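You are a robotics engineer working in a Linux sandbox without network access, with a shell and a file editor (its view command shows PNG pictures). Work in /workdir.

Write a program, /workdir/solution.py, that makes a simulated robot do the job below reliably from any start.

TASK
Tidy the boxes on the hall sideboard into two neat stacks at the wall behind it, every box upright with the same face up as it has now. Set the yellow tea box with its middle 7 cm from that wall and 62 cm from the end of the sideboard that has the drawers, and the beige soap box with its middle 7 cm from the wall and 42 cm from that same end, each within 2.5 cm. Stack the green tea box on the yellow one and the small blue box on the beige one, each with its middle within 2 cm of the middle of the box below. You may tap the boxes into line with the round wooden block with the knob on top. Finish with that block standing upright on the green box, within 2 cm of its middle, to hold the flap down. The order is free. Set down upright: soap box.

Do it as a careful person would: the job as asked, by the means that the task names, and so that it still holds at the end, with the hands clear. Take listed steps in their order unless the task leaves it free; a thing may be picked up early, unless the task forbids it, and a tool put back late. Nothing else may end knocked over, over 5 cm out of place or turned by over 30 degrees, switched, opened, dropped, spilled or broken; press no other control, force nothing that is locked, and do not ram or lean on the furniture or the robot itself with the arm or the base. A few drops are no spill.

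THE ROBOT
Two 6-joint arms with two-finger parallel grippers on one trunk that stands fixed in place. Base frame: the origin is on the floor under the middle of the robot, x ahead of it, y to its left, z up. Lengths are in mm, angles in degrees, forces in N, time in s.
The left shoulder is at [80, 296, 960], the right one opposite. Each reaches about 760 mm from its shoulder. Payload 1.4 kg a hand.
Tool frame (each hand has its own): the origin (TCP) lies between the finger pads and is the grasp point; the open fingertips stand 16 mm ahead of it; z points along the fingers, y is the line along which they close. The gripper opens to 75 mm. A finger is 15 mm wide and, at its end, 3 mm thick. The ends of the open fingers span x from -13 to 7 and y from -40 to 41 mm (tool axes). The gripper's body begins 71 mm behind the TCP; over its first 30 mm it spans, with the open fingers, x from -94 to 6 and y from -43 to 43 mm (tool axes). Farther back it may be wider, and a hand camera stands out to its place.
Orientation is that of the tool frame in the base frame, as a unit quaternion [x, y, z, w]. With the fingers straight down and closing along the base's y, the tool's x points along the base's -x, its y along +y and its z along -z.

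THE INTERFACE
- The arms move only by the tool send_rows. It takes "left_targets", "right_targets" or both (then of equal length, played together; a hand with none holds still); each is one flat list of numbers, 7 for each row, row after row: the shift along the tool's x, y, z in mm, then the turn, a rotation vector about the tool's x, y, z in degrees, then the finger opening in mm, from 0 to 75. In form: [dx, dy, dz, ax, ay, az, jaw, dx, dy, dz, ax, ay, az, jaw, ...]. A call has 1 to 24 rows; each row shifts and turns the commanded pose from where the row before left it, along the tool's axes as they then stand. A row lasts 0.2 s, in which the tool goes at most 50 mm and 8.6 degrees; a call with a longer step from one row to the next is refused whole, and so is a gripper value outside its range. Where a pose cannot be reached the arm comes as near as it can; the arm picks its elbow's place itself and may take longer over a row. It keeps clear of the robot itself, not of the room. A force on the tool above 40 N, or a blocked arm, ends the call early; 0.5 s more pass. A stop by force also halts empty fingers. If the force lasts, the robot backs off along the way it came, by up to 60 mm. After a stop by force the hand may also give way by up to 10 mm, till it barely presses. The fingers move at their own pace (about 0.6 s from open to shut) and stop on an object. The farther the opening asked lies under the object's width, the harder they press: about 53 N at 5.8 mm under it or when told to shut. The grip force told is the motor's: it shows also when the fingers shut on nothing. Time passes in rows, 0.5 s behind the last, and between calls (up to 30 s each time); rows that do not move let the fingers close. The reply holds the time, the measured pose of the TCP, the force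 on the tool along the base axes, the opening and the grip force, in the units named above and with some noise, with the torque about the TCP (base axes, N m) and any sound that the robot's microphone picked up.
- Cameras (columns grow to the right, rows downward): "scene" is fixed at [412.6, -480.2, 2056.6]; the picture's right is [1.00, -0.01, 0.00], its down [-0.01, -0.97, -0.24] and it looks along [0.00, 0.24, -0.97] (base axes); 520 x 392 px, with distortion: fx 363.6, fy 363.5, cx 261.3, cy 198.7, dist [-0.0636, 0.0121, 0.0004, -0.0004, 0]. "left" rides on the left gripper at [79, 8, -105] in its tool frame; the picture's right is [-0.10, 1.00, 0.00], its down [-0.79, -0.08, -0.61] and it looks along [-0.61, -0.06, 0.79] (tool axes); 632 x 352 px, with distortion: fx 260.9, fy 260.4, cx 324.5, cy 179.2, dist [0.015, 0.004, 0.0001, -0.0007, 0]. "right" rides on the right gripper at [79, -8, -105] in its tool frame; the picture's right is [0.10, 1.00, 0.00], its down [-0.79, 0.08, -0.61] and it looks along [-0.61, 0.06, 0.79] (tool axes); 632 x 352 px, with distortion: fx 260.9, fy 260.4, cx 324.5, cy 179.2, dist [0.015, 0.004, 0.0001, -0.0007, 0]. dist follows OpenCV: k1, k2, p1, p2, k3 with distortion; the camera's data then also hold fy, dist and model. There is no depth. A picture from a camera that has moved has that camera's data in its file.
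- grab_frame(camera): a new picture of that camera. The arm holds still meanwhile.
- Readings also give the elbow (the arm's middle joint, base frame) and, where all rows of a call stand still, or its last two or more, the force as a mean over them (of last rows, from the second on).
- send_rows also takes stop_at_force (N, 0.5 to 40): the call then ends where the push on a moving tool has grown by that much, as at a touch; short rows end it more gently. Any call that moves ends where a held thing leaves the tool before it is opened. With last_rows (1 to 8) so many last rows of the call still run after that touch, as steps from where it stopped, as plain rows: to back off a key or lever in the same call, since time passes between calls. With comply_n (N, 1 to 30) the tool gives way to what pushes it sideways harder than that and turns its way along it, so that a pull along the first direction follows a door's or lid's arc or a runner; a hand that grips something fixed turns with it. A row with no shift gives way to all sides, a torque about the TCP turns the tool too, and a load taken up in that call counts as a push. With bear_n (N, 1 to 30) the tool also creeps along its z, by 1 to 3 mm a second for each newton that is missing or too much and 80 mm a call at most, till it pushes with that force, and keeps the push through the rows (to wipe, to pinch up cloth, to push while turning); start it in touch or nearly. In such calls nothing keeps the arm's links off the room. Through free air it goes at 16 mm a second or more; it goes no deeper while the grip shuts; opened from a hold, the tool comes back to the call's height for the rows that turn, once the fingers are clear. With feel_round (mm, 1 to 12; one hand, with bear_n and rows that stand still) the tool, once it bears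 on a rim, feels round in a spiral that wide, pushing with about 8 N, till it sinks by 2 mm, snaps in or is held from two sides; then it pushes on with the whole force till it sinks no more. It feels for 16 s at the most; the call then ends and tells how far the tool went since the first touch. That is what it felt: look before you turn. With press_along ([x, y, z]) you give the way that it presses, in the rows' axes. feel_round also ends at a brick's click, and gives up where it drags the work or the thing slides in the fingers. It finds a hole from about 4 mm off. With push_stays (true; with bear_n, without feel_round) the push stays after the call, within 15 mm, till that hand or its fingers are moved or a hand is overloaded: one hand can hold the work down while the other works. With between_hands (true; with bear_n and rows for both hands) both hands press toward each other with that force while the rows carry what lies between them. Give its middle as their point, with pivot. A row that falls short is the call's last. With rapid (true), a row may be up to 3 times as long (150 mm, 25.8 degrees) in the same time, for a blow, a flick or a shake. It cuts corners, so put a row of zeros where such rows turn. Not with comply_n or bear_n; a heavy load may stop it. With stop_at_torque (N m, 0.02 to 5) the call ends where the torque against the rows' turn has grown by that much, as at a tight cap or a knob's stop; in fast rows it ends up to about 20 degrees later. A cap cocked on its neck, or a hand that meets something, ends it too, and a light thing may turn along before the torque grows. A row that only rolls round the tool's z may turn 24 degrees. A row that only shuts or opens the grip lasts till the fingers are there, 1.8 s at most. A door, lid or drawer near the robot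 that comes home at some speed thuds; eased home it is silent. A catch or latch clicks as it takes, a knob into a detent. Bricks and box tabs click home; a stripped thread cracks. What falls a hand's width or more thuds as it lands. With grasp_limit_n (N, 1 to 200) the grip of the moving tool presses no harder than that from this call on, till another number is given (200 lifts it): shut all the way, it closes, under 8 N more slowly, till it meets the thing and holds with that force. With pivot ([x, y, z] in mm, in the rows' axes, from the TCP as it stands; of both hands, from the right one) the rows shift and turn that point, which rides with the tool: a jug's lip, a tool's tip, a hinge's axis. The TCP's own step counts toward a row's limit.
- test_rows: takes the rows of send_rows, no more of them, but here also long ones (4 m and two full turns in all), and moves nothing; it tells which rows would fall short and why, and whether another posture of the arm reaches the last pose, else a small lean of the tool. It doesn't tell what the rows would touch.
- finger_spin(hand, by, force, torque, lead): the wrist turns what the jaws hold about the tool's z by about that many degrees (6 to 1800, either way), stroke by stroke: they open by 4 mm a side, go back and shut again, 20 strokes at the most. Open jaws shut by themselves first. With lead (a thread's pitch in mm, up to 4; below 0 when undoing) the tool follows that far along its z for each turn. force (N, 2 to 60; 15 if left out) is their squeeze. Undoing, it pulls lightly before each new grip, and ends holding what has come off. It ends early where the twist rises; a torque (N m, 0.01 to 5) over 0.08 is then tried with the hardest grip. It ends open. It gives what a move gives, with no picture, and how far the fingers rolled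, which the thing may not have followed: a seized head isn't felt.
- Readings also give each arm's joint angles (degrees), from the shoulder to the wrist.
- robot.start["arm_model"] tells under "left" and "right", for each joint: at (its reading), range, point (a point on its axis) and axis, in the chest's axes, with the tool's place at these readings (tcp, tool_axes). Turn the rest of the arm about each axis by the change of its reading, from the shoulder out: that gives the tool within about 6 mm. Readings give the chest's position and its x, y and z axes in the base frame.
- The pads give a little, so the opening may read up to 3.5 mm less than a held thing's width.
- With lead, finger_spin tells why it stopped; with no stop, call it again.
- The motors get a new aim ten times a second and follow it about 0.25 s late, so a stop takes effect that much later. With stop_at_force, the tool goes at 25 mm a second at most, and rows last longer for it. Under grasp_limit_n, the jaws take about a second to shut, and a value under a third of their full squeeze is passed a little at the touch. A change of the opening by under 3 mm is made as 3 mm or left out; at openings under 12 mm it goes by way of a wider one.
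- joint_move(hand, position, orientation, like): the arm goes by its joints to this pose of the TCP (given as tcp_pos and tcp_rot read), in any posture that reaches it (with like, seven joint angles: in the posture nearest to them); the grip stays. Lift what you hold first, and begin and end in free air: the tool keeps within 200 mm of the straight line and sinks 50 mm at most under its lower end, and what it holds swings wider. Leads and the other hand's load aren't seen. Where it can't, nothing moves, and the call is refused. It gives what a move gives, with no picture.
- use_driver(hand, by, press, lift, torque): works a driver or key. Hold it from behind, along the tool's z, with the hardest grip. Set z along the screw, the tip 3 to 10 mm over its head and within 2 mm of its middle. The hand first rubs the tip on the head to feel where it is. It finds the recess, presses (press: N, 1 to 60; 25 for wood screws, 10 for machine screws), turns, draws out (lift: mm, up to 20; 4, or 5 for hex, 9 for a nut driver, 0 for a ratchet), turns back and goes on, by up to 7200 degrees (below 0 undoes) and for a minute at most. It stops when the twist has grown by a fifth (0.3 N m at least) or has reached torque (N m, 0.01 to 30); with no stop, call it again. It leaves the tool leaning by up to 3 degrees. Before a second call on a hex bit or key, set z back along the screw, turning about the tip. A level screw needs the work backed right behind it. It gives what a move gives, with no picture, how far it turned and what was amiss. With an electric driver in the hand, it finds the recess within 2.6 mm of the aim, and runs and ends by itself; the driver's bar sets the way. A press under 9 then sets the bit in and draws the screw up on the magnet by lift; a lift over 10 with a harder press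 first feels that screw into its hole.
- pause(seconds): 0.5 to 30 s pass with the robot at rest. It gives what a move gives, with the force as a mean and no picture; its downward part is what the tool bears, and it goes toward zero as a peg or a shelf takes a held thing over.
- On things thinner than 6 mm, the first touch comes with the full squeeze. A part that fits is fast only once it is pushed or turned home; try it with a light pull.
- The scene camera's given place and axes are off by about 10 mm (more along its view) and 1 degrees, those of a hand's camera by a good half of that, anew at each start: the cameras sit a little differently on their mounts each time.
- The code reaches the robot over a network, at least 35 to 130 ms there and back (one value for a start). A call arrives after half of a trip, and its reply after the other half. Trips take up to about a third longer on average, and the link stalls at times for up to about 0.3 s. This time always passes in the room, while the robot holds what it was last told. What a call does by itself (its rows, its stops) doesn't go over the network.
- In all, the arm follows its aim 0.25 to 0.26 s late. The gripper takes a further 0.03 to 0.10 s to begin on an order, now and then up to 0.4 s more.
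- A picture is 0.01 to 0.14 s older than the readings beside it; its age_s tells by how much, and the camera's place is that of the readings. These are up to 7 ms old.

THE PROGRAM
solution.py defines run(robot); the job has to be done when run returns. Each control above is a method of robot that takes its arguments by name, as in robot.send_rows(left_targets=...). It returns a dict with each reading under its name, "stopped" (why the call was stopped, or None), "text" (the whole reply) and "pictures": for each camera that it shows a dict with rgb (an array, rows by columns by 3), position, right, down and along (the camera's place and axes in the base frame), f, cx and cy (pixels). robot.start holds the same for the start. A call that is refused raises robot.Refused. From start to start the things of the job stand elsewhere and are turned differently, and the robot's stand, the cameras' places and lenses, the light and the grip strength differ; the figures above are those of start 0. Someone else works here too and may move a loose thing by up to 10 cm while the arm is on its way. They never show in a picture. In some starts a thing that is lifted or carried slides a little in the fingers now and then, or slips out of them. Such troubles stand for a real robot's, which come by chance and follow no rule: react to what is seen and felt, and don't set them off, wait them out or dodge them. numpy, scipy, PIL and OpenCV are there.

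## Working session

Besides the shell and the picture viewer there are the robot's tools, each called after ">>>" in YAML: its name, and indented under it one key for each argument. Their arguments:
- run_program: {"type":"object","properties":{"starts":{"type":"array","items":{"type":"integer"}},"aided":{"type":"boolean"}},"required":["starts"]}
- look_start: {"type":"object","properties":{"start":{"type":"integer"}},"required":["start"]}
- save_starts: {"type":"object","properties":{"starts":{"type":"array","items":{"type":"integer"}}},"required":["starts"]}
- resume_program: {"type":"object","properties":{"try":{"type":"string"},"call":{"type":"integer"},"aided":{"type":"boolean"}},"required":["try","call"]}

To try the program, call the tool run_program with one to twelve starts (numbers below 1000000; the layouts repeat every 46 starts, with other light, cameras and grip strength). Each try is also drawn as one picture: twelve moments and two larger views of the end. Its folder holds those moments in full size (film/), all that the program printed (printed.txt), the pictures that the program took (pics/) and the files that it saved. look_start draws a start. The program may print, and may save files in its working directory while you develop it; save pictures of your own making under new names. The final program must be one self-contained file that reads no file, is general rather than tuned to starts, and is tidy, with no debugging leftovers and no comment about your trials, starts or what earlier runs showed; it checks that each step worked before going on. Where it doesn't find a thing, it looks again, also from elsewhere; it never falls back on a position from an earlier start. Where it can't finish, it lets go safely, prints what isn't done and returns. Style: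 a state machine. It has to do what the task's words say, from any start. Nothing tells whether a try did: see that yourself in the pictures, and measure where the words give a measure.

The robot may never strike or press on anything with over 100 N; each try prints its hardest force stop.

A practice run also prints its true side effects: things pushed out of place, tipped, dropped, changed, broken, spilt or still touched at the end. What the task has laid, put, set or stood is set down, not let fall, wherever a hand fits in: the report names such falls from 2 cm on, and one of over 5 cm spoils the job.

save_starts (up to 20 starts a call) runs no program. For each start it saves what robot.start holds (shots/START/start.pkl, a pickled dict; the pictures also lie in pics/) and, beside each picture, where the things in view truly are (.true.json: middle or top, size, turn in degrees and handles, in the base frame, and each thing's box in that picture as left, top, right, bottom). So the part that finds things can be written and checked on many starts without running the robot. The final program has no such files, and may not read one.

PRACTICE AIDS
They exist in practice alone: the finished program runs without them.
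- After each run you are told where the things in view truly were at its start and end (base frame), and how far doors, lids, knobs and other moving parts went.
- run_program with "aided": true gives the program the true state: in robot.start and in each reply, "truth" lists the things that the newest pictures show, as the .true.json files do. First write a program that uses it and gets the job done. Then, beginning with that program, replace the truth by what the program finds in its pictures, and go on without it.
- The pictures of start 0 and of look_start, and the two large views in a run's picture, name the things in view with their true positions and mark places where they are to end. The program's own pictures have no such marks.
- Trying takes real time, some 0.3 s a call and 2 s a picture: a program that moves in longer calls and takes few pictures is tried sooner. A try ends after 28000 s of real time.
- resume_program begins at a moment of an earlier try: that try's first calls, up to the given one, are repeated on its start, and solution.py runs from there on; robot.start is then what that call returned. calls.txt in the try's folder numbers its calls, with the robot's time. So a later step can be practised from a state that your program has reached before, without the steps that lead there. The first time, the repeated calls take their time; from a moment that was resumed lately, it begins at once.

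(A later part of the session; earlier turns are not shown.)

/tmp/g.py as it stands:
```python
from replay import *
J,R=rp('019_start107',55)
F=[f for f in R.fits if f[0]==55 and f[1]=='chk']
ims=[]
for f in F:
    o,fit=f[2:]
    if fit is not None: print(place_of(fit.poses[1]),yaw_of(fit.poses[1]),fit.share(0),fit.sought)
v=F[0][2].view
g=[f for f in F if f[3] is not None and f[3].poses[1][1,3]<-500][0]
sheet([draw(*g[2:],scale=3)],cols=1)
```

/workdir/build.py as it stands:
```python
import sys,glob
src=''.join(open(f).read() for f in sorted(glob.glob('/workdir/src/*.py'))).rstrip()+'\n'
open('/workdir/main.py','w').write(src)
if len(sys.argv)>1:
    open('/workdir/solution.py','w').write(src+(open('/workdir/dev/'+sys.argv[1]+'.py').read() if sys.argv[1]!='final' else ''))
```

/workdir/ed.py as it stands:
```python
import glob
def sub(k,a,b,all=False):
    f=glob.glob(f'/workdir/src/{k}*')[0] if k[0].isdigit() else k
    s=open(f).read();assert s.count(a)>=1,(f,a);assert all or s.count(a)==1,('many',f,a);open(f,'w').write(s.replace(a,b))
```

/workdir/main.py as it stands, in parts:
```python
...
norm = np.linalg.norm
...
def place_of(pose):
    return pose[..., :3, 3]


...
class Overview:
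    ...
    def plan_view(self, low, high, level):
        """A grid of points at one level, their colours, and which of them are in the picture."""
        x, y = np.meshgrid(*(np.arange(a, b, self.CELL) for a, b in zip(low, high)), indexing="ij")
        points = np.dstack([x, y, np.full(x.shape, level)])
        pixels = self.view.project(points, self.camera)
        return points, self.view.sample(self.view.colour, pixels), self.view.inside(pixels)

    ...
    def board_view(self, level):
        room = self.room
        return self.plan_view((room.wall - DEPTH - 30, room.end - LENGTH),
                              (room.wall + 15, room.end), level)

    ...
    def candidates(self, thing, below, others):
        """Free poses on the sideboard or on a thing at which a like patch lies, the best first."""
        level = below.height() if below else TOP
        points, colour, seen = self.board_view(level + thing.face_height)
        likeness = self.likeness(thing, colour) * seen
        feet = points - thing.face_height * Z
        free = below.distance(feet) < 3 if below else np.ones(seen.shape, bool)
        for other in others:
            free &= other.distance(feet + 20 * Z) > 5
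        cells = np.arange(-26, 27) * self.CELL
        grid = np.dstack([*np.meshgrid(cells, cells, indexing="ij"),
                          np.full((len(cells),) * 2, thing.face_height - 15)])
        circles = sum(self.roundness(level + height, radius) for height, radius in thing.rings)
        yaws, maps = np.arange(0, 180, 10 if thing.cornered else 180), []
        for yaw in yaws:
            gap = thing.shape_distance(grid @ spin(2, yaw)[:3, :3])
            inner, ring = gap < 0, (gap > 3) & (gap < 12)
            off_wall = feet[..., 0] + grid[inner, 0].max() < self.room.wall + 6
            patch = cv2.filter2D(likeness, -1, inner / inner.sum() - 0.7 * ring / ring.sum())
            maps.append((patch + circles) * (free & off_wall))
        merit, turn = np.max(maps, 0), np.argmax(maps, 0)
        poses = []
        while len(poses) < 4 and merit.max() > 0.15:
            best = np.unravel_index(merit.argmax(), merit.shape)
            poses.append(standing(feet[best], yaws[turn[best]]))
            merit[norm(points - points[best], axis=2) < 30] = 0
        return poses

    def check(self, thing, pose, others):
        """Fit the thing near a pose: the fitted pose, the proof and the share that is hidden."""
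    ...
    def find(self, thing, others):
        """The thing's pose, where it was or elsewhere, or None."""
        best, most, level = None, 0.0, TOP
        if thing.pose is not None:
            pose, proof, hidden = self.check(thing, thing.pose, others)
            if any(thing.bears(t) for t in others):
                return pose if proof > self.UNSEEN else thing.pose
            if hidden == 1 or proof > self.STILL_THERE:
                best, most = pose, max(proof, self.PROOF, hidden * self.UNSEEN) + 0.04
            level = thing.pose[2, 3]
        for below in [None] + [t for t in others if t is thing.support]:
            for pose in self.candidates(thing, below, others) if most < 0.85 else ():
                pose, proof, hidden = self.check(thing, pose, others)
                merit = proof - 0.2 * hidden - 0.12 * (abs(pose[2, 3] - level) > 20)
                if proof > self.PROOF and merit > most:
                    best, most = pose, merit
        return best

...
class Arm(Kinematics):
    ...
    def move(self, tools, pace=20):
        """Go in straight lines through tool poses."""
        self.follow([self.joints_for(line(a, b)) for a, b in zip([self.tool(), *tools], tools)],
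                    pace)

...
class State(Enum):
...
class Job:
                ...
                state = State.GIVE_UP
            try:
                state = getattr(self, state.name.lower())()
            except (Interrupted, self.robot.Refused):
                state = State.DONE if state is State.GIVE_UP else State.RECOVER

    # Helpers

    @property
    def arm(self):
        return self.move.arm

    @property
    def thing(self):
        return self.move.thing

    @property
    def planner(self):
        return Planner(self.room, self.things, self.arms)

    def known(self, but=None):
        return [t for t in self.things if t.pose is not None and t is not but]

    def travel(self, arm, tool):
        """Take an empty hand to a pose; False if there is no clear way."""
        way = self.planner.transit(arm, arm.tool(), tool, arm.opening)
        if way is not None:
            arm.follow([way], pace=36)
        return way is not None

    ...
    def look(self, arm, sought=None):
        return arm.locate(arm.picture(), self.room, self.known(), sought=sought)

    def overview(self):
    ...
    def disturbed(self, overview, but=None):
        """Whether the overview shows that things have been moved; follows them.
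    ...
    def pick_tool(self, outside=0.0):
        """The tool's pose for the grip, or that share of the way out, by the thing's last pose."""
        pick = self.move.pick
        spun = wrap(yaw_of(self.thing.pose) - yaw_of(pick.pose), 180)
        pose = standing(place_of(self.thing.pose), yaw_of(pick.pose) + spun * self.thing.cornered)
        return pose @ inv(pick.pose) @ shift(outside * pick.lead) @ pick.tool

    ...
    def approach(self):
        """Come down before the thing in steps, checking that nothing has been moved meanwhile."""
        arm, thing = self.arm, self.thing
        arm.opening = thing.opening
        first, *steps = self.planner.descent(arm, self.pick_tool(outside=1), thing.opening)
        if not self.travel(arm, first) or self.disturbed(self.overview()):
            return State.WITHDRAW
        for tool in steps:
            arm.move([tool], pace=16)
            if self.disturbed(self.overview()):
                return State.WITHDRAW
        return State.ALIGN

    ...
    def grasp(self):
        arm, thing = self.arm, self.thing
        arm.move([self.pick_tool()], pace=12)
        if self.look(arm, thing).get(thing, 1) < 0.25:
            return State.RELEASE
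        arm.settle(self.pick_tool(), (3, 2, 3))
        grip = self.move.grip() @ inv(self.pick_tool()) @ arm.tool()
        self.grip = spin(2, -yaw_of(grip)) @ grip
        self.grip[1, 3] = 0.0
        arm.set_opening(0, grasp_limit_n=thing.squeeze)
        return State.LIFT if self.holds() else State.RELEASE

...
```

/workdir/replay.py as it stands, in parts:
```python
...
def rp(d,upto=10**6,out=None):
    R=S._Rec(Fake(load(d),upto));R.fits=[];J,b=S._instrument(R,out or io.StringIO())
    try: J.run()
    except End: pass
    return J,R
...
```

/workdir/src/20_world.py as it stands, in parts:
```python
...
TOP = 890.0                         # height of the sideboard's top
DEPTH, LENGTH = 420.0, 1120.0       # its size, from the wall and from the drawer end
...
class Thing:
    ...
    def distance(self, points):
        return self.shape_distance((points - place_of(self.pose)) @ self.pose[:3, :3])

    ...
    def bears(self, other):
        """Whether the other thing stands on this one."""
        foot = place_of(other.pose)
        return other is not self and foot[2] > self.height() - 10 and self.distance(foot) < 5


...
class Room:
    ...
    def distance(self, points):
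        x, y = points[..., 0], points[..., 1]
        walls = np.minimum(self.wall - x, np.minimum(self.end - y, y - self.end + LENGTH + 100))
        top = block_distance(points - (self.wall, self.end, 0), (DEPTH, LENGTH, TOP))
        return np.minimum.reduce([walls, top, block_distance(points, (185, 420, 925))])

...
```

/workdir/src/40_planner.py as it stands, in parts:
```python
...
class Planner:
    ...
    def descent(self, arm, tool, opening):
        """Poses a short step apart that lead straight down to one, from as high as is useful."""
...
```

View /workdir/pics/a.png

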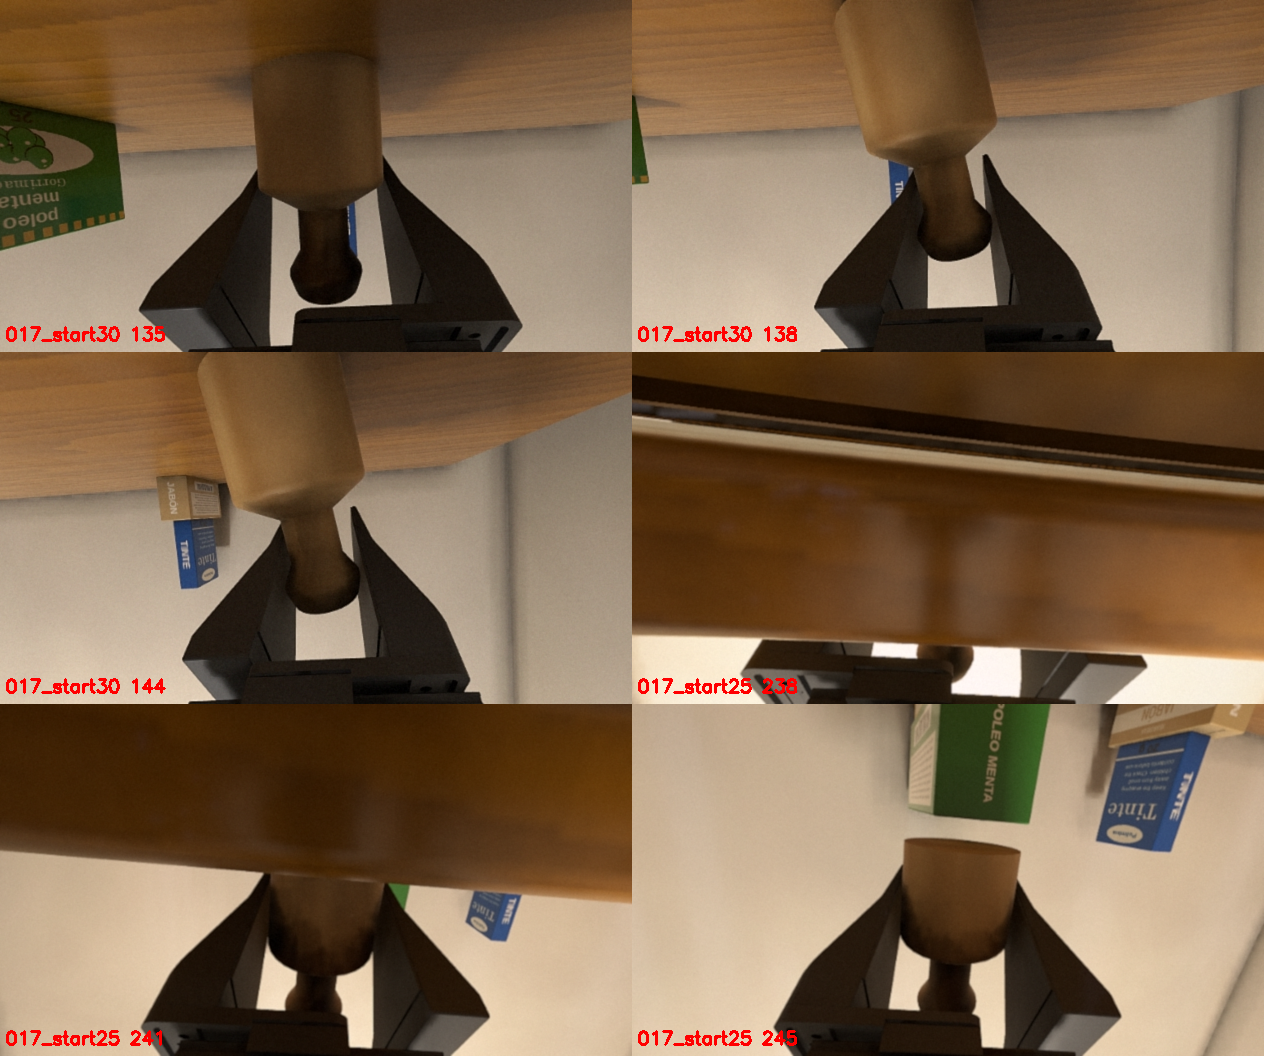

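```bash
cd /workdir && cp /tmp/g.py g.py && OMP_NUM_THREADS=1 python g.py
```

```text
[390.5  -7.5 890. ] -1.6570319920142687 0.2069675015121685 [47]
[369.3 183.1 890. ] 0.06369937333381324 0.16425136077904728 [87]
[369.4  -8.3 890. ] -0.13933332560442804 0.2745199886869409 [76]
[367.7 -76.7 890. ] -0.2536351986618961 0.21734660199748115 [93]
[368.  216.7 890. ] 0.2537376339859495 0.19533705884492883 [122]
[494.2 -58.3 962. ] 0.8258788328051158 0.3681423969787293 [119]
[429.9 -58.7 962. ] 0.44773222062170387 0.36815168590614034 [112]
[465.8 -59.  962. ] 0.058228104125925516 0.14849032415815966 [113]
[396.9 -52.7 962. ] 0.1032668428526292 0.09489872835888584 [114]
[459.3 -75.8 890. ] -0.1639783633372091 0.9238234988181218 [121]
[ 482.  -164.8  890. ] -0.2264273690068701 0.8717171774739296 [118]
[477.7 269.3 890. ] 89.0556789974189 0.9382716049382716 [78]
[575.8 100.  890. ] 1.7380442394877 0.714262879699207 [51]
[365.8 186.9 890. ] 90.61799900674703 0.1733663054789056 [60]
[ 739.3 -570.   890. ] 102.30695020595088 0.4332842155418249 [69]
[390.3   4.1 890. ] 0.8938690828248638 0.16678427323731498 [49]
[365.4 -20.7 890. ] 90.42673065000841 0.36784313440040645 [64]
```

View /workdir/pics/a.png

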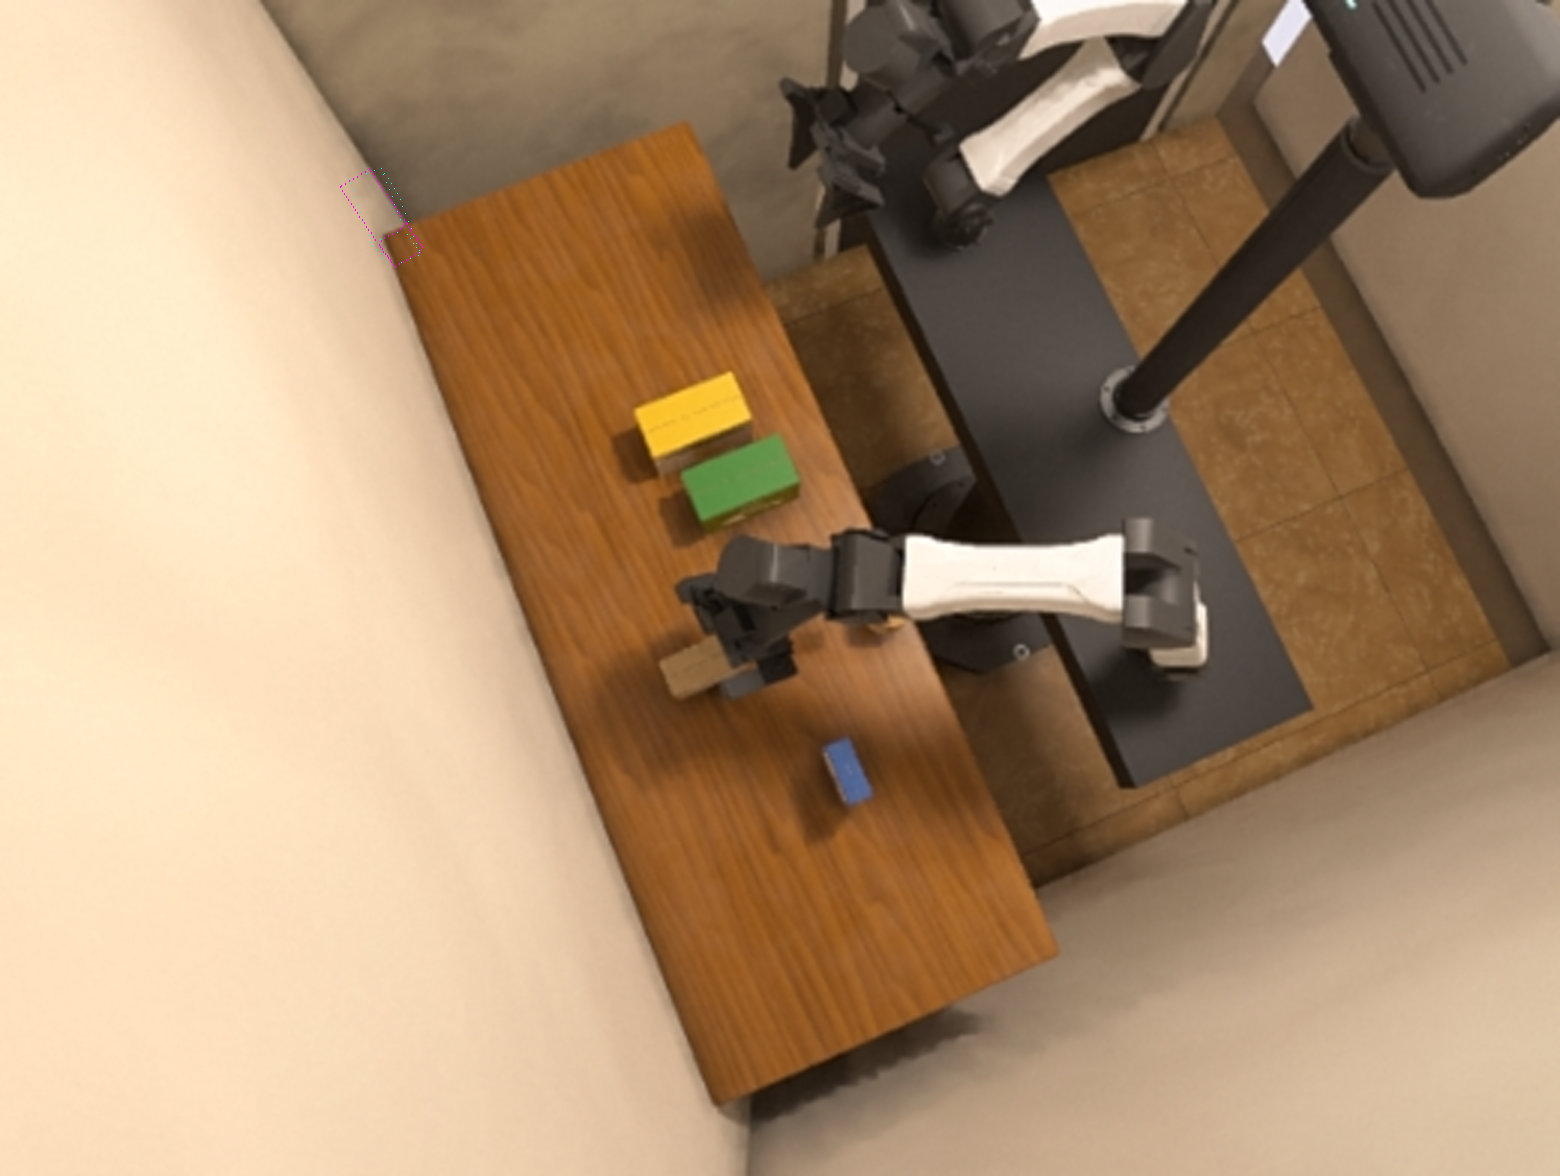

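```bash
cd /workdir && python - <<'E'
from ed import sub
sub('60','''        best, most, level = None, 0.0, TOP
''','''        best, most, was = None, 0.0, thing.pose
''')
sub('60','''        if thing.pose is not None:
            pose, proof, hidden = self.check(thing, thing.pose, others)
            if any(thing.bears(t) for t in others):
                return pose if proof > self.UNSEEN else thing.pose
''','''        if was is not None:
            pose, proof, hidden = self.check(thing, was, others)
            if any(thing.bears(t) for t in others):
                return pose if proof > self.UNSEEN else was
''')
sub('60','''            level = thing.pose[2, 3]
''','')
sub('60','''                merit = proof - 0.2 * hidden - 0.12 * (abs(pose[2, 3] - level) > 20)
''','''                jump = (pose[2, 3] - TOP) * Z if was is None else place_of(pose - was)
                merit = proof - 0.2 * hidden - 0.12 * (abs(jump[2]) > 20 or norm(jump) > 200)
''')
sub('60','''        return self.plan_view((room.wall - DEPTH - 30, room.end - LENGTH),
''','''        return self.plan_view((room.wall - DEPTH - 30, room.end - LENGTH),
''')
sub('60','''        free = below.distance(feet) < 3 if below else np.ones(seen.shape, bool)
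''','''        free = below.distance(feet) < 3 if below else feet[..., 1] > self.room.end - LENGTH + 60
''')
sub('80','''        """Come down before the thing in steps, checking that nothing has been moved meanwhile."""
        arm, thing = self.arm, self.thing
        arm.opening = thing.opening
        first, *steps = self.planner.descent(arm, self.pick_tool(outside=1), thing.opening)
        if not self.travel(arm, first) or self.disturbed(self.overview()):
            return State.WITHDRAW
        for tool in steps:
            arm.move([tool], pace=16)
            if self.disturbed(self.overview()):
''','''        """Come down before the thing in steps, checking that nothing has been moved meanwhile."""
        arm, thing = self.arm, self.thing
        arm.opening = thing.opening
        first, *steps = self.planner.descent(arm, self.pick_tool(outside=1), thing.opening)
        if not self.travel(arm, first) or self.wary and self.disturbed(self.overview()):
            return State.WITHDRAW
        for tool in steps:
            arm.move([tool], pace=16)
            if self.wary and self.disturbed(self.overview()):
''')
sub('80','''        if self.look(arm, thing).get(thing, 1) < 0.25:
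''','''        if self.look(arm, thing).get(thing, 1) < 0.25 and self.wary:
''')
sub('80','''    def known(self, but=None):
''','''    @property
    def wary(self):
        """Whether a doubtful picture is still a reason to begin the approach anew."""
        return self.visits[State.APPROACH] < 5

    def known(self, but=None):
''')
E
python build.py wrap; cat tfind.py | head -40; cat bench.py | head -60
```

```text
from bench import *
import sys
bad=0;P=[]
for s in SHOTS:
    ov,true=shot(s);things=things_of_the_job();known=lambda:[t for t in things if t.pose is not None]
    for t in sorted(things,key=lambda t:-norm(t.colour[:2])): t.pose=ov.find(t,known())
    pr=[ov.check(t,t.pose,[o for o in true if o is not t])[1] for t in true];P.append([p or np.nan for p in pr])
    e=[None if t.pose is None else round(norm(place_of(t.pose)-place_of(u.pose))) for t,u in zip(things,true)]
    if any(x is None or x>7 for x in e) or np.nanmin(P[-1])<.65: print(s,e,np.array(P[-1]),flush=True)
print(np.nanpercentile(P,[0,5,25,50],axis=0))
import pickle,json,types,glob,os
from main import *
import off
np.set_printoptions(precision=2,suppress=True,linewidth=190)
SHOTS=list(range(40))+list(range(46,86))
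def shot(s):
    st=pickle.load(open(f'shots/{s}/start.pkl','rb'));rob=types.SimpleNamespace(start=st)
    arms=[Arm(rob,'left'),Arm(rob,'right')];v=View(st['pictures']['scene'])
    ov=Overview(v,v.pose,[a.screen() for a in arms]);f=f'sets/cam{s}.pkl'
    if os.path.exists(f): c,r=pickle.load(open(f,'rb'));ov.camera,ov.room=c,Room(*r)
    else:
        ov.find_sideboard()
        if ov.room is None: return None,None
        pickle.dump((ov.camera,(ov.room.wall,ov.room.end)),open(f,'wb'))
    room,things=off.layout(s)
    for t in things: t.pose=shift((ov.room.wall-room.wall,ov.room.end-room.end,0))@t.pose
    return ov,things
def rows(run):
    log=pickle.load(open(f'runs/{run}/log.pkl','rb'))
    for r in pickle.load(open(f'sets/{run}.pkl','rb'))[0]:
        def make(r=r):
            p=dict(log[r['idx']][2]['pictures']['scene']);p['rgb']=cv2.imdecode(p['rgb'],1);arms=[]
            for n,m,e,j,w in r['arms']:
                a=Arm.__new__(Arm);Kinematics.__init__(a,n,m);a.errors,a.joints,a.width=e,j,w;arms.append(a)
            things=things_of_the_job()
            for t,q in zip(things,r['poses']): t.pose=q
            return Overview(View(p),r['camera'],[a.screen() for a in arms],Room(*r['room'])),things
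        yield r,make
RUNS=sorted(os.path.basename(f)[:-4] for f in glob.glob('sets/0*.pkl'))
```

```bash
cd /workdir && export OMP_NUM_THREADS=1; cat trows.py; (timeout 550 python tfind.py > /tmp/tf.txt 2>&1 & timeout 550 python g.py > /tmp/g.txt 2>&1; wait); cat /tmp/tf.txt; python - <<'E'
from replay import *
o=io.StringIO();J,R=rp('019_start107',55,o);print(o.getvalue()[-400:])
E
```

```text
"""run find as in survey/disturbed on the logged scene pictures and compare with the truth"""
from bench import *
import sys
SH='soap blue yell gree bloc'.split();n=0
for run in RUNS[int(sys.argv[1])::2]:
    for i,(r,make) in enumerate(rows(run)):
        if r['state']=='search' or (i%int(sys.argv[2]) and r['state']!='approach'): continue
        ov,things=make();T=r['truth'];known=lambda but=None:[t for t in things if t.pose is not None and t is not but]
        msg=[]
        for t in list(reversed(known()))+[t for t in sorted(things,key=lambda t:-norm(t.colour[:2])) if t.pose is None]:
            k=things.index(t)
            if k==r['held']: continue
            old=t.pose;p=ov.find(t,known(t));n+=1
            true=T[k][0]-t.half[2]*Z
            if p is not None: t.pose=p
            if p is None or norm(place_of(p)-true)>10 or old is not None and norm(place_of(p)-place_of(old))>10:
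                msg.append(f"{SH[k]} tilt{T[k][2]} old{None if old is None else (place_of(old)-true).round()} new{None if p is None else (place_of(p)-true).round()}")
        if msg and not any(T[k][2]>8 for k in T): print(run,r['idx'],r['state'],' | '.join(msg),flush=True)
print(n)
30 [2, 2, 1, 1, 3] [0.87 0.83 0.93 0.96 0.62]
67 [1, 1, 1, 0, 1] [0.91 0.82 0.65 0.96 0.85]
[[0.75 0.68 0.65 0.77 0.62]
 [0.83 0.75 0.76 0.81 0.68]
 [0.87 0.84 0.86 0.87 0.76]
 [0.91 0.89 0.89 0.92 0.81]]
6.2  100.5 1023.2] err [0.7 0.6 3. ] F [0.4, 0.1, 0.8] w 74.9 0.1
[ 53  93.7]    chk bloc 0.0 1.0 [357.4 117.2 890. ]
[ 53  93.7]    chk soap 0.68 0.45 [575.8 100.  890. ]
[ 54  96.5]    go l 6 [545.6 100.4 987.5] err [0.1 0.5 0.5] F [-2.4, 2.0, -0.9] w 74.9 0.0
[ 55  96.5]    chk bloc 0.0 1.0 [357.4 117.2 890. ]
[ 55  96.5]    chk soap 0.59 0.41 [575.8 100.  890. ]
[ 55  96.5] APPROACH -> ALIGN 
```

```bash
cd /workdir && export OMP_NUM_THREADS=1; cp solution.py sol_020.py; (timeout 570 python trows.py 0 6 > /tmp/tr0.txt 2>&1 & timeout 570 python trows.py 1 6 > /tmp/tr1.txt 2>&1; wait); cat /tmp/tr0.txt /tmp/tr1.txt | cut -c1-170 | head -60
```

```text
014_start22 196 approach bloc tilt0 old[-20.  62.   0.] new[-0.  1.  0.]
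989
014_start18 22 approach soap tilt0 old[ 62. -55.   0.] new[-1.  1.  0.]
014_start23 311 survey bloc tilt0 old[  49.   61. -144.] new[  39.   53. -144.] | gree tilt0 oldNone newNone | yell tilt0 oldNone newNone
014_start28 22 approach bloc tilt0 old[  4. -86.   0.] new[-0. -0.  0.]
679
```

>>> run_program:
  starts: [114,115,116,117,118,119,120,121,122,123,124,125]
  aided: true

```text
start 114: the program ran to its end; ended at 415 s after 251 calls; force stops 0; side effects: none; picture: runs/020_start114/film.png
truly, at the start (base frame, mm): camomile box middle [468.0, -136.0, 926.0], turned -180.0 degrees; hall sideboard top [530.0, 100.0, 890.0], turned -180.0 degrees; mint tea box middle [459.0, 65.0, 926.0], turned -180.0 degrees; laundry soap bar middle [576.0, 240.0, 920.0], turned -90.0 degrees; dye box middle [457.0, 345.0, 940.0], turned -90.0 degrees; grater pusher middle [353.0, 127.0, 941.0], turned -87.0 degrees; hall bulb drawer middle [465.0, 400.0, 731.0], slid to 0.0 (shut 0.0, open 210.0); hall cupboard right door middle [356.0, -302.0, 482.0], turned to 0.0 degrees (shut 0.0, open 105.0); hall linen drawer middle [465.0, 400.0, 498.0], slid to 0.0 (shut 0.0, open 210.0)
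truly, at the end (base frame, mm): camomile box middle [676.0, 38.0, 926.0], turned 179.0 degrees; hall sideboard top [530.0, 100.0, 890.0], turned -180.0 degrees; mint tea box middle [675.0, 38.0, 998.0], turned 179.0 degrees; laundry soap bar middle [681.0, 237.0, 920.0], turned 0.0 degrees; dye box middle [678.0, 240.0, 1000.0], turned -180.0 degrees; grater pusher middle [676.0, 38.0, 1085.0], turned -50.0 degrees
truly, parts that move: hall bulb drawer slides from 0 (shut) to 210 (open) mm: 0 at the start, 0 to 0 on the way, 0 at the end; hall cupboard right door turns from 0 (shut) to 105 (open) degrees: 0 at the start, 0 to 0 on the way, 0 at the end; hall linen drawer slides from 0 (shut) to 210 (open) mm: 0 at the start, 0 to 0 on the way, 0 at the end; hall light switch turns from -8 (shut) to 8 (open) degrees: 8 at the start, 8 to 8 on the way, 8 at the end; hall cupboard left door turns from 0 (shut) to 105 (open) degrees: 0 at the start, 0 to 0 on the way, 0 at the end
soap* soap blue* blue gree* yell gree bloc t=415.0

start 115: the program ran to its end; ended at 492 s after 287 calls; force stops 0; side effects: none; picture: runs/020_start115/film.png
truly, at the start (base frame, mm): camomile box middle [477.0, -228.0, 926.0], turned -180.0 degrees; hall sideboard top [530.0, 0.0, 890.0], turned -180.0 degrees; mint tea box middle [478.0, -105.0, 926.0], turned -180.0 degrees; laundry soap bar middle [520.0, 248.0, 920.0], turned -90.0 degrees; dye box middle [470.0, 240.0, 940.0], turned -90.0 degrees; grater pusher middle [369.0, -89.0, 941.0], turned -10.0 degrees; hall bulb drawer middle [465.0, 300.0, 731.0], slid to 0.0 (shut 0.0, open 210.0); moth paper box middle [423.0, -259.0, 560.0], turned -92.0 degrees; moth paper box middle [482.0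, -254.0, 560.0], turned -91.0 degrees; hall linen drawer middle [465.0, 300.0, 498.0], slid to 0.0 (shut 0.0, open 210.0); hall cupboard left door middle [356.0, -102.0, 482.0], turned to 0.0 degrees (shut 0.0, open 105.0); hall cupboard right door middle [356.0, -402.0, 482.0], turned to 0.0 degrees (shut 0.0, open 105.0)
truly, at the end (base frame, mm): camomile box middle [679.0, -58.0, 926.0], turned -179.0 degrees; hall sideboard top [530.0, 0.0, 890.0], turned -180.0 degrees; mint tea box middle [677.0, -62.0, 998.0], turned -179.0 degrees; laundry soap bar middle [679.0, 144.0, 920.0], turned 1.0 degrees; dye box middle [681.0, 143.0, 1000.0], turned -179.0 degrees; grater pusher middle [677.0, -64.0, 1085.0], turned 35.0 degrees
truly, parts that move: hall bulb drawer slides from 0 (shut) to 210 (open) mm: 0 at the start, 0 to 0 on the way, 0 at the end; hall linen drawer slides from 0 (shut) to 210 (open) mm: 0 at the start, 0 to 0 on the way, 0 at the end; hall cupboard left door turns from 0 (shut) to 105 (open) degrees: 0 at the start, 0 to 0 on the way, 0 at the end; hall cupboard right door turns from 0 (shut) to 105 (open) degrees: 0 at the start, 0 to 0 on the way, 0 at the end; hall light switch turns from -8 (shut) to 8 (open) degrees: 8 at the start, 8 to 8 on the way, 8 at the end
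blue* soap* soap SLID@91[15.6 33.9 -2.2] blue gree* yell bloc* gree bloc t=491.7

start 116: the program ran to its end; ended at 500 s after 282 calls; force stops 0; side effects: none; picture: runs/020_start116/film.png
truly, at the start (base frame, mm): camomile box middle [509.0, -263.0, 926.0], turned -180.0 degrees; hall sideboard top [580.0, -100.0, 890.0], turned -180.0 degrees; mint tea box middle [505.0, -173.0, 926.0], turned -180.0 degrees; laundry soap bar middle [432.0, 87.0, 920.0], turned -90.0 degrees; dye box middle [503.0, 142.0, 940.0], turned -90.0 degrees; grater pusher middle [566.0, -55.0, 941.0], turned -159.0 degrees; hall bulb drawer middle [515.0, 200.0, 731.0], slid to 0.0 (shut 0.0, open 210.0); moth paper box middle [473.0, -359.0, 560.0], turned -92.0 degrees; hall cupboard left door middle [406.0, -202.0, 482.0], turned to 0.0 degrees (shut 0.0, open 105.0)
truly, at the end (base frame, mm): camomile box middle [728.0, -164.0, 926.0], turned -179.0 degrees; hall sideboard top [580.0, -100.0, 890.0], turned -180.0 degrees; mint tea box middle [730.0, -166.0, 998.0], turned 180.0 degrees; laundry soap bar middle [727.0, 37.0, 920.0], turned 0.0 degrees; dye box middle [730.0, 36.0, 1000.0], turned 179.0 degrees; grater pusher middle [733.0, -168.0, 1085.0], turned -128.0 degrees; hall bulb drawer middle [515.0, 200.0, 731.0], slid to 0.0 (shut 0.0, open 210.0)
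truly, parts that move: hall bulb drawer slides from 0 (shut) to 210 (open) mm: 0 at the start, 0 to 0 on the way, 0 at the end; hall cupboard left door turns from 0 (shut) to 105 (open) degrees: 0 at the start, 0 to 0 on the way, 0 at the end
blue* MOVED@26 (approach>WITHDRAW@26) blue* MOVED@35 (approach>WITHDRAW@35) blue* soap blue gree* yell gree bloc* bloc t=500.3

start 117: the program ran to its end; ended at 451 s after 260 calls; force stops 0; side effects: none; picture: runs/020_start117/film.png
truly, at the start (base frame, mm): camomile box middle [461.0, -216.0, 926.0], turned -180.0 degrees; mint tea box middle [467.0, 9.0, 926.0], turned -180.0 degrees; laundry soap bar middle [394.0, 125.0, 920.0], turned -90.0 degrees; dye box middle [453.0, 262.0, 940.0], turned -90.0 degrees; grater pusher middle [500.0, 128.0, 941.0], turned 151.0 degrees; hall bulb drawer middle [465.0, 300.0, 731.0], slid to 0.0 (shut 0.0, open 210.0); moth paper box middle [423.0, -259.0, 560.0], turned -92.0 degrees; moth paper box middle [482.0, -254.0, 560.0], turned -91.0 degrees; hall linen drawer middle [465.0, 300.0, 498.0], slid to 0.0 (shut 0.0, open 210.0); hall cupboard left door middle [356.0, -102.0, 482.0], turned to 0.0 degrees (shut 0.0, open 105.0); hall cupboard right door middle [356.0, -402.0, 482.0], turned to 0.0 degrees (shut 0.0, open 105.0)
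truly, at the end (base frame, mm): camomile box middle [680.0, -59.0, 926.0], turned -179.0 degrees; hall sideboard top [530.0, 0.0, 890.0], turned -180.0 degrees; mint tea box middle [674.0, -59.0, 998.0], turned -179.0 degrees; laundry soap bar middle [674.0, 141.0, 920.0], turned 1.0 degrees; dye box middle [669.0, 137.0, 1000.0], turned -1.0 degrees; grater pusher middle [676.0, -67.0, 1085.0], turned -147.0 degrees; hall bulb drawer middle [465.0, 300.0, 731.0], slid to 0.0 (shut 0.0, open 210.0)
truly, parts that move: hall bulb drawer slides from 0 (shut) to 210 (open) mm: 0 at the start, 0 to 0 on the way, 0 at the end; hall linen drawer slides from 0 (shut) to 210 (open) mm: 0 at the start, 0 to 0 on the way, 0 at the end; hall cupboard left door turns from 0 (shut) to 105 (open) degrees: 0 at the start, 0 to 0 on the way, 0 at the end; hall cupboard right door turns from 0 (shut) to 105 (open) degrees: 0 at the start, 0 to 0 on the way, 0 at the end; hall light switch turns from -8 (shut) to 8 (open) degrees: 8 at the start, 8 to 8 on the way, 8 at the end
blue* bloc* MOVED@51 (approach>WITHDRAW@51) bloc* MOVED@58 (approach>WITHDRAW@58) bloc* MOVED@65 (approach>WITHDRAW@65) bloc* MOVED@72 (approach>WITHDRAW@72) bloc* SLID@89[-5.5 22.2 -1.7] soap SLID@122[-0.1 26.1 -1.6] blue SLID@148[-0.9 12.1  1.4] yell gree bloc t=451.2

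start 118: the program ran to its end; ended at 435 s after 243 calls; force stops 0; side effects: none; picture: runs/020_start118/film.png
truly, at the start (base frame, mm): camomile box middle [453.0, -211.0, 926.0], turned -180.0 degrees; mint tea box middle [460.0, -67.0, 926.0], turned -180.0 degrees; laundry soap bar middle [508.0, 35.0, 920.0], turned -90.0 degrees; dye box middle [454.0, 234.0, 940.0], turned -90.0 degrees; grater pusher middle [368.0, 112.0, 941.0], turned 28.0 degrees; hall bulb drawer middle [465.0, 300.0, 731.0], slid to 0.0 (shut 0.0, open 210.0); hall cupboard right door middle [356.0, -402.0, 482.0], turned to 0.0 degrees (shut 0.0, open 105.0); hall linen drawer middle [465.0, 300.0, 498.0], slid to 0.0 (shut 0.0, open 210.0)
truly, at the end (base frame, mm): camomile box middle [677.0, -58.0, 926.0], turned -179.0 degrees; hall sideboard top [530.0, 0.0, 890.0], turned -180.0 degrees; mint tea box middle [674.0, -59.0, 998.0], turned -179.0 degrees; laundry soap bar middle [682.0, 137.0, 920.0], turned -1.0 degrees; dye box middle [680.0, 136.0, 1000.0], turned -1.0 degrees; grater pusher middle [673.0, -59.0, 1085.0], turned -8.0 degrees
truly, parts that move: hall bulb drawer slides from 0 (shut) to 210 (open) mm: 0 at the start, 0 to 0 on the way, 0 at the end; hall cupboard right door turns from 0 (shut) to 105 (open) degrees: 0 at the start, 0 to 0 on the way, 0 at the end; hall linen drawer slides from 0 (shut) to 210 (open) mm: 0 at the start, 0 to 0 on the way, 0 at the end; hall light switch turns from -8 (shut) to 8 (open) degrees: 8 at the start, 8 to 8 on the way, 8 at the end
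soap blue* SLID@64[ 0.1 14.5  1.3] SLID@68[-2.8  7.8  0.1] blue gree* yell gree bloc t=434.5

start 119: the program ran to its end; ended at 401 s after 248 calls; force stops 0; side effects: none; picture: runs/020_start119/film.png
truly, at the start (base frame, mm): camomile box middle [457.0, -303.0, 926.0], turned -180.0 degrees; hall sideboard top [530.0, -100.0, 890.0], turned -180.0 degrees; mint tea box middle [457.0, -186.0, 926.0], turned -180.0 degrees; laundry soap bar middle [591.0, 68.0, 920.0], turned -90.0 degrees; dye box middle [470.0, 140.0, 940.0], turned -90.0 degrees; grater pusher middle [463.0, -95.0, 941.0], turned -134.0 degrees; hall bulb drawer middle [465.0, 200.0, 731.0], slid to 0.0 (shut 0.0, open 210.0); moth paper box middle [423.0, -359.0, 560.0], turned -92.0 degrees; moth paper box middle [482.0, -354.0, 560.0], turned -91.0 degrees; hall cupboard right door middle [356.0, -502.0, 482.0], turned to 0.0 degrees (shut 0.0, open 105.0); hall linen drawer middle [465.0, 200.0, 498.0], slid to 0.0 (shut 0.0, open 210.0); hall cupboard left door middle [356.0, -202.0, 482.0], turned to 0.0 degrees (shut 0.0, open 105.0)
truly, at the end (base frame, mm): camomile box middle [674.0, -159.0, 926.0], turned -179.0 degrees; hall sideboard top [530.0, -100.0, 890.0], turned -180.0 degrees; mint tea box middle [675.0, -159.0, 998.0], turned -180.0 degrees; laundry soap bar middle [669.0, 40.0, 920.0], turned -180.0 degrees; dye box middle [665.0, 41.0, 1000.0], turned -179.0 degrees; grater pusher middle [675.0, -160.0, 1085.0], turned -131.0 degrees; hall bulb drawer middle [465.0, 200.0, 731.0], slid to 0.0 (shut 0.0, open 210.0)
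truly, parts that move: hall bulb drawer slides from 0 (shut) to 210 (open) mm: 0 at the start, 0 to 0 on the way, 0 at the end; hall cupboard right door turns from 0 (shut) to 105 (open) degrees: 0 at the start, 0 to 0 on the way, 0 at the end; hall linen drawer slides from 0 (shut) to 210 (open) mm: 0 at the start, 0 to 0 on the way, 0 at the end; hall cupboard left door turns from 0 (shut) to 105 (open) degrees: 0 at the start, 0 to 0 on the way, 0 at the end
soap* soap blue gree* yell bloc* gree bloc t=400.7

start 120: the program ran to its end; ended at 368 s after 221 calls; force stops 0; side effects: none; picture: runs/020_start120/film.png
truly, at the start (base frame, mm): camomile box middle [477.0, -311.0, 926.0], turned -180.0 degrees; hall sideboard top [530.0, -100.0, 890.0], turned -180.0 degrees; mint tea box middle [468.0, -162.0, 926.0], turned -180.0 degrees; laundry soap bar middle [541.0, -23.0, 920.0], turned -90.0 degrees; dye box middle [467.0, 151.0, 940.0], turned -90.0 degrees; grater pusher middle [467.0, -24.0, 941.0], turned -54.0 degrees; hall bulb drawer middle [465.0, 200.0, 731.0], slid to 0.0 (shut 0.0, open 210.0); hall cupboard right door middle [356.0, -502.0, 482.0], turned to 0.0 degrees (shut 0.0, open 105.0); hall linen drawer middle [465.0, 200.0, 498.0], slid to 0.0 (shut 0.0, open 210.0)
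truly, at the end (base frame, mm): camomile box middle [681.0, -159.0, 926.0], turned -179.0 degrees; hall sideboard top [530.0, -100.0, 890.0], turned -180.0 degrees; mint tea box middle [680.0, -159.0, 998.0], turned 180.0 degrees; laundry soap bar middle [678.0, 40.0, 920.0], turned 0.0 degrees; dye box middle [669.0, 32.0, 1000.0], turned -1.0 degrees; grater pusher middle [682.0, -160.0, 1085.0], turned -135.0 degrees
truly, parts that move: hall bulb drawer slides from 0 (shut) to 210 (open) mm: 0 at the start, 0 to 0 on the way, 0 at the end; hall cupboard right door turns from 0 (shut) to 105 (open) degrees: 0 at the start, 0 to 0 on the way, 0 at the end; hall linen drawer slides from 0 (shut) to 210 (open) mm: 0 at the start, 0 to 0 on the way, 0 at the end; hall cupboard left door turns from 0 (shut) to 105 (open) degrees: 0 at the start, 0 to 0 on the way, 0 at the end
soap blue gree* yell bloc* gree bloc t=367.8

start 121: the program ran to its end; ended at 418 s after 252 calls; force stops 0; side effects: none; picture: runs/020_start121/film.png
truly, at the start (base frame, mm): camomile box middle [451.0, -231.0, 926.0], turned -180.0 degrees; hall sideboard top [530.0, 0.0, 890.0], turned -180.0 degrees; mint tea box middle [452.0, -67.0, 926.0], turned -180.0 degrees; laundry soap bar middle [535.0, 157.0, 920.0], turned -90.0 degrees; dye box middle [456.0, 259.0, 940.0], turned -90.0 degrees; grater pusher middle [517.0, 16.0, 941.0], turned -112.0 degrees; hall bulb drawer middle [465.0, 300.0, 731.0], slid to 0.0 (shut 0.0, open 210.0); hall cupboard right door middle [356.0, -402.0, 482.0], turned to 0.0 degrees (shut 0.0, open 105.0); hall linen drawer middle [465.0, 300.0, 498.0], slid to 0.0 (shut 0.0, open 210.0)
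truly, at the end (base frame, mm): camomile box middle [678.0, -59.0, 926.0], turned -180.0 degrees; hall sideboard top [530.0, 0.0, 890.0], turned -180.0 degrees; mint tea box middle [677.0, -57.0, 998.0], turned -179.0 degrees; laundry soap bar middle [677.0, 140.0, 920.0], turned 1.0 degrees; dye box middle [676.0, 139.0, 1000.0], turned 1.0 degrees; grater pusher middle [678.0, -58.0, 1085.0], turned -69.0 degrees; hall bulb drawer middle [465.0, 300.0, 731.0], slid to 0.0 (shut 0.0, open 210.0)
truly, parts that move: hall bulb drawer slides from 0 (shut) to 210 (open) mm: 0 at the start, 0 to 0 on the way, 0 at the end; hall cupboard right door turns from 0 (shut) to 105 (open) degrees: 0 at the start, 0 to 0 on the way, 0 at the end; hall linen drawer slides from 0 (shut) to 210 (open) mm: 0 at the start, 0 to 0 on the way, 0 at the end; hall light switch turns from -8 (shut) to 8 (open) degrees: 8 at the start, 8 to 8 on the way, 8 at the end; hall cupboard left door turns from 0 (shut) to 105 (open) degrees: 0 at the start, 0 to 0 on the way, 0 at the end
soap blue* blue gree* SLID@119[1.6 7.5 8. ] yell bloc* SLID@173[-5.1 21.7 -1. ] gree SLID@197[ 0.9 11.3  0.2] bloc t=417.5

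start 122: the program ran to its end; ended at 407 s after 247 calls; force stops 0; side effects: none; picture: runs/020_start122/film.png
truly, at the start (base frame, mm): camomile box middle [462.0, -59.0, 926.0], turned -180.0 degrees; hall sideboard top [530.0, 100.0, 890.0], turned -180.0 degrees; mint tea box middle [456.0, 35.0, 926.0], turned -180.0 degrees; laundry soap bar middle [533.0, 230.0, 920.0], turned -90.0 degrees; dye box middle [453.0, 369.0, 940.0], turned -90.0 degrees; grater pusher middle [378.0, 245.0, 941.0], turned 155.0 degrees; hall bulb drawer middle [465.0, 400.0, 731.0], slid to 0.0 (shut 0.0, open 210.0); hall cupboard right door middle [356.0, -302.0, 482.0], turned to 0.0 degrees (shut 0.0, open 105.0); hall linen drawer middle [465.0, 400.0, 498.0], slid to 0.0 (shut 0.0, open 210.0)
truly, at the end (base frame, mm): camomile box middle [676.0, 39.0, 926.0], turned 180.0 degrees; hall sideboard top [530.0, 100.0, 890.0], turned -180.0 degrees; mint tea box middle [677.0, 38.0, 998.0], turned -180.0 degrees; laundry soap bar middle [676.0, 239.0, 920.0], turned 0.0 degrees; dye box middle [674.0, 240.0, 1000.0], turned -179.0 degrees; grater pusher middle [677.0, 39.0, 1085.0], turned -173.0 degrees; hall bulb drawer middle [465.0, 400.0, 731.0], slid to 0.0 (shut 0.0, open 210.0)
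truly, parts that move: hall bulb drawer slides from 0 (shut) to 210 (open) mm: 0 at the start, 0 to 0 on the way, 0 at the end; hall cupboard right door turns from 0 (shut) to 105 (open) degrees: 0 at the start, 0 to 0 on the way, 0 at the end; hall linen drawer slides from 0 (shut) to 210 (open) mm: 0 at the start, 0 to 0 on the way, 0 at the end; hall light switch turns from -8 (shut) to 8 (open) degrees: 8 at the start, 8 to 8 on the way, 8 at the end
soap* soap blue* blue gree* yell gree bloc t=406.8

start 123: the program ran to its end; ended at 435 s after 262 calls; force stops 0; side effects: none; picture: runs/020_start123/film.png
truly, at the start (base frame, mm): camomile box middle [483.0, -169.0, 926.0], turned -180.0 degrees; hall sideboard top [530.0, 0.0, 890.0], turned -180.0 degrees; mint tea box middle [466.0, -39.0, 926.0], turned -180.0 degrees; laundry soap bar middle [570.0, 180.0, 920.0], turned -90.0 degrees; dye box middle [474.0, 272.0, 940.0], turned -90.0 degrees; grater pusher middle [358.0, 92.0, 941.0], turned 96.0 degrees; hall bulb drawer middle [465.0, 300.0, 731.0], slid to 0.0 (shut 0.0, open 210.0); moth paper box middle [423.0, -259.0, 560.0], turned -92.0 degrees; moth paper box middle [482.0, -254.0, 560.0], turned -91.0 degrees; hall linen drawer middle [465.0, 300.0, 498.0], slid to 0.0 (shut 0.0, open 210.0); hall cupboard left door middle [356.0, -102.0, 482.0], turned to 0.0 degrees (shut 0.0, open 105.0); hall cupboard right door middle [356.0, -402.0, 482.0], turned to 0.0 degrees (shut 0.0, open 105.0)
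truly, at the end (base frame, mm): camomile box middle [681.0, -57.0, 926.0], turned -180.0 degrees; hall sideboard top [530.0, 0.0, 890.0], turned -180.0 degrees; mint tea box middle [677.0, -56.0, 998.0], turned -179.0 degrees; laundry soap bar middle [674.0, 143.0, 920.0], turned 0.0 degrees; dye box middle [673.0, 143.0, 1000.0], turned 0.0 degrees; grater pusher middle [680.0, -56.0, 1085.0], turned 62.0 degrees
truly, parts that move: hall bulb drawer slides from 0 (shut) to 210 (open) mm: 0 at the start, 0 to 0 on the way, 0 at the end; hall linen drawer slides from 0 (shut) to 210 (open) mm: 0 at the start, 0 to 0 on the way, 0 at the end; hall cupboard left door turns from 0 (shut) to 105 (open) degrees: 0 at the start, 0 to 0 on the way, 0 at the end; hall cupboard right door turns from 0 (shut) to 105 (open) degrees: 0 at the start, 0 to 0 on the way, 0 at the end; hall light switch turns from -8 (shut) to 8 (open) degrees: 8 at the start, 8 to 8 on the way, 8 at the end
soap* soap blue* blue gree* yell gree bloc t=435.4

start 124: the program ran to its end; ended at 453 s after 260 calls; force stops 0; side effects: none; picture: runs/020_start124/film.png
truly, at the start (base frame, mm): camomile box middle [520.0, -97.0, 926.0], turned -180.0 degrees; hall sideboard top [580.0, 50.0, 890.0], turned -180.0 degrees; mint tea box middle [534.0, -9.0, 926.0], turned -180.0 degrees; laundry soap bar middle [409.0, 100.0, 920.0], turned -90.0 degrees; dye box middle [527.0, 283.0, 940.0], turned -90.0 degrees; grater pusher middle [609.0, 80.0, 941.0], turned 26.0 degrees; hall bulb drawer middle [515.0, 350.0, 731.0], slid to 0.0 (shut 0.0, open 210.0); hall cupboard right door middle [406.0, -352.0, 482.0], turned to 0.0 degrees (shut 0.0, open 105.0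); hall linen drawer middle [515.0, 350.0, 498.0], slid to 0.0 (shut 0.0, open 210.0)
truly, at the end (base frame, mm): camomile box middle [720.0, -8.0, 926.0], turned -179.0 degrees; hall sideboard top [580.0, 50.0, 890.0], turned -180.0 degrees; mint tea box middle [720.0, -8.0, 998.0], turned -179.0 degrees; laundry soap bar middle [719.0, 189.0, 920.0], turned -1.0 degrees; dye box middle [718.0, 191.0, 1000.0], turned 1.0 degrees; grater pusher middle [716.0, -10.0, 1085.0], turned 1.0 degrees; hall bulb drawer middle [515.0, 350.0, 731.0], slid to 0.0 (shut 0.0, open 210.0)
truly, parts that move: hall bulb drawer slides from 0 (shut) to 210 (open) mm: 0 at the start, 0 to 0 on the way, 0 at the end; hall cupboard right door turns from 0 (shut) to 105 (open) degrees: 0 at the start, 0 to 0 on the way, 0 at the end; hall linen drawer slides from 0 (shut) to 210 (open) mm: 0 at the start, 0 to 0 on the way, 0 at the end; hall light switch turns from -8 (shut) to 8 (open) degrees: 8 at the start, 8 to 8 on the way, 8 at the end; hall cupboard left door turns from 0 (shut) to 105 (open) degrees: 0 at the start, 0 to 0 on the way, 0 at the end
soap blue* blue gree* yell gree bloc* MOVED@191 (approach>WITHDRAW@191) bloc* bloc t=452.8

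start 125: the program ran to its end; ended at 357 s after 225 calls; force stops 0; side effects: none; picture: runs/020_start125/film.png
truly, at the start (base frame, mm): camomile box middle [486.0, -266.0, 926.0], turned -180.0 degrees; hall sideboard top [530.0, -100.0, 890.0], turned -180.0 degrees; mint tea box middle [490.0, -150.0, 926.0], turned -180.0 degrees; laundry soap bar middle [502.0, -23.0, 920.0], turned -90.0 degrees; dye box middle [477.0, 158.0, 940.0], turned -90.0 degrees; grater pusher middle [389.0, -66.0, 941.0], turned -178.0 degrees; hall bulb drawer middle [465.0, 200.0, 731.0], slid to 0.0 (shut 0.0, open 210.0); hall cupboard right door middle [356.0, -502.0, 482.0], turned to 0.0 degrees (shut 0.0, open 105.0); hall linen drawer middle [465.0, 200.0, 498.0], slid to 0.0 (shut 0.0, open 210.0)
truly, at the end (base frame, mm): camomile box middle [676.0, -162.0, 926.0], turned -179.0 degrees; hall sideboard top [530.0, -100.0, 890.0], turned -180.0 degrees; mint tea box middle [677.0, -163.0, 998.0], turned -179.0 degrees; laundry soap bar middle [677.0, 41.0, 920.0], turned 0.0 degrees; dye box middle [679.0, 38.0, 1000.0], turned -1.0 degrees; grater pusher middle [675.0, -165.0, 1085.0], turned 151.0 degrees; hall bulb drawer middle [465.0, 200.0, 731.0], slid to 0.0 (shut 0.0, open 210.0)
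truly, parts that move: hall bulb drawer slides from 0 (shut) to 210 (open) mm: 0 at the start, 0 to 0 on the way, 0 at the end; hall cupboard right door turns from 0 (shut) to 105 (open) degrees: 0 at the start, 0 to 0 on the way, 0 at the end; hall linen drawer slides from 0 (shut) to 210 (open) mm: 0 at the start, 0 to 0 on the way, 0 at the end; hall cupboard left door turns from 0 (shut) to 105 (open) degrees: 0 at the start, 0 to 0 on the way, 0 at the end
blue* soap blue gree* yell gree bloc t=357.2
```

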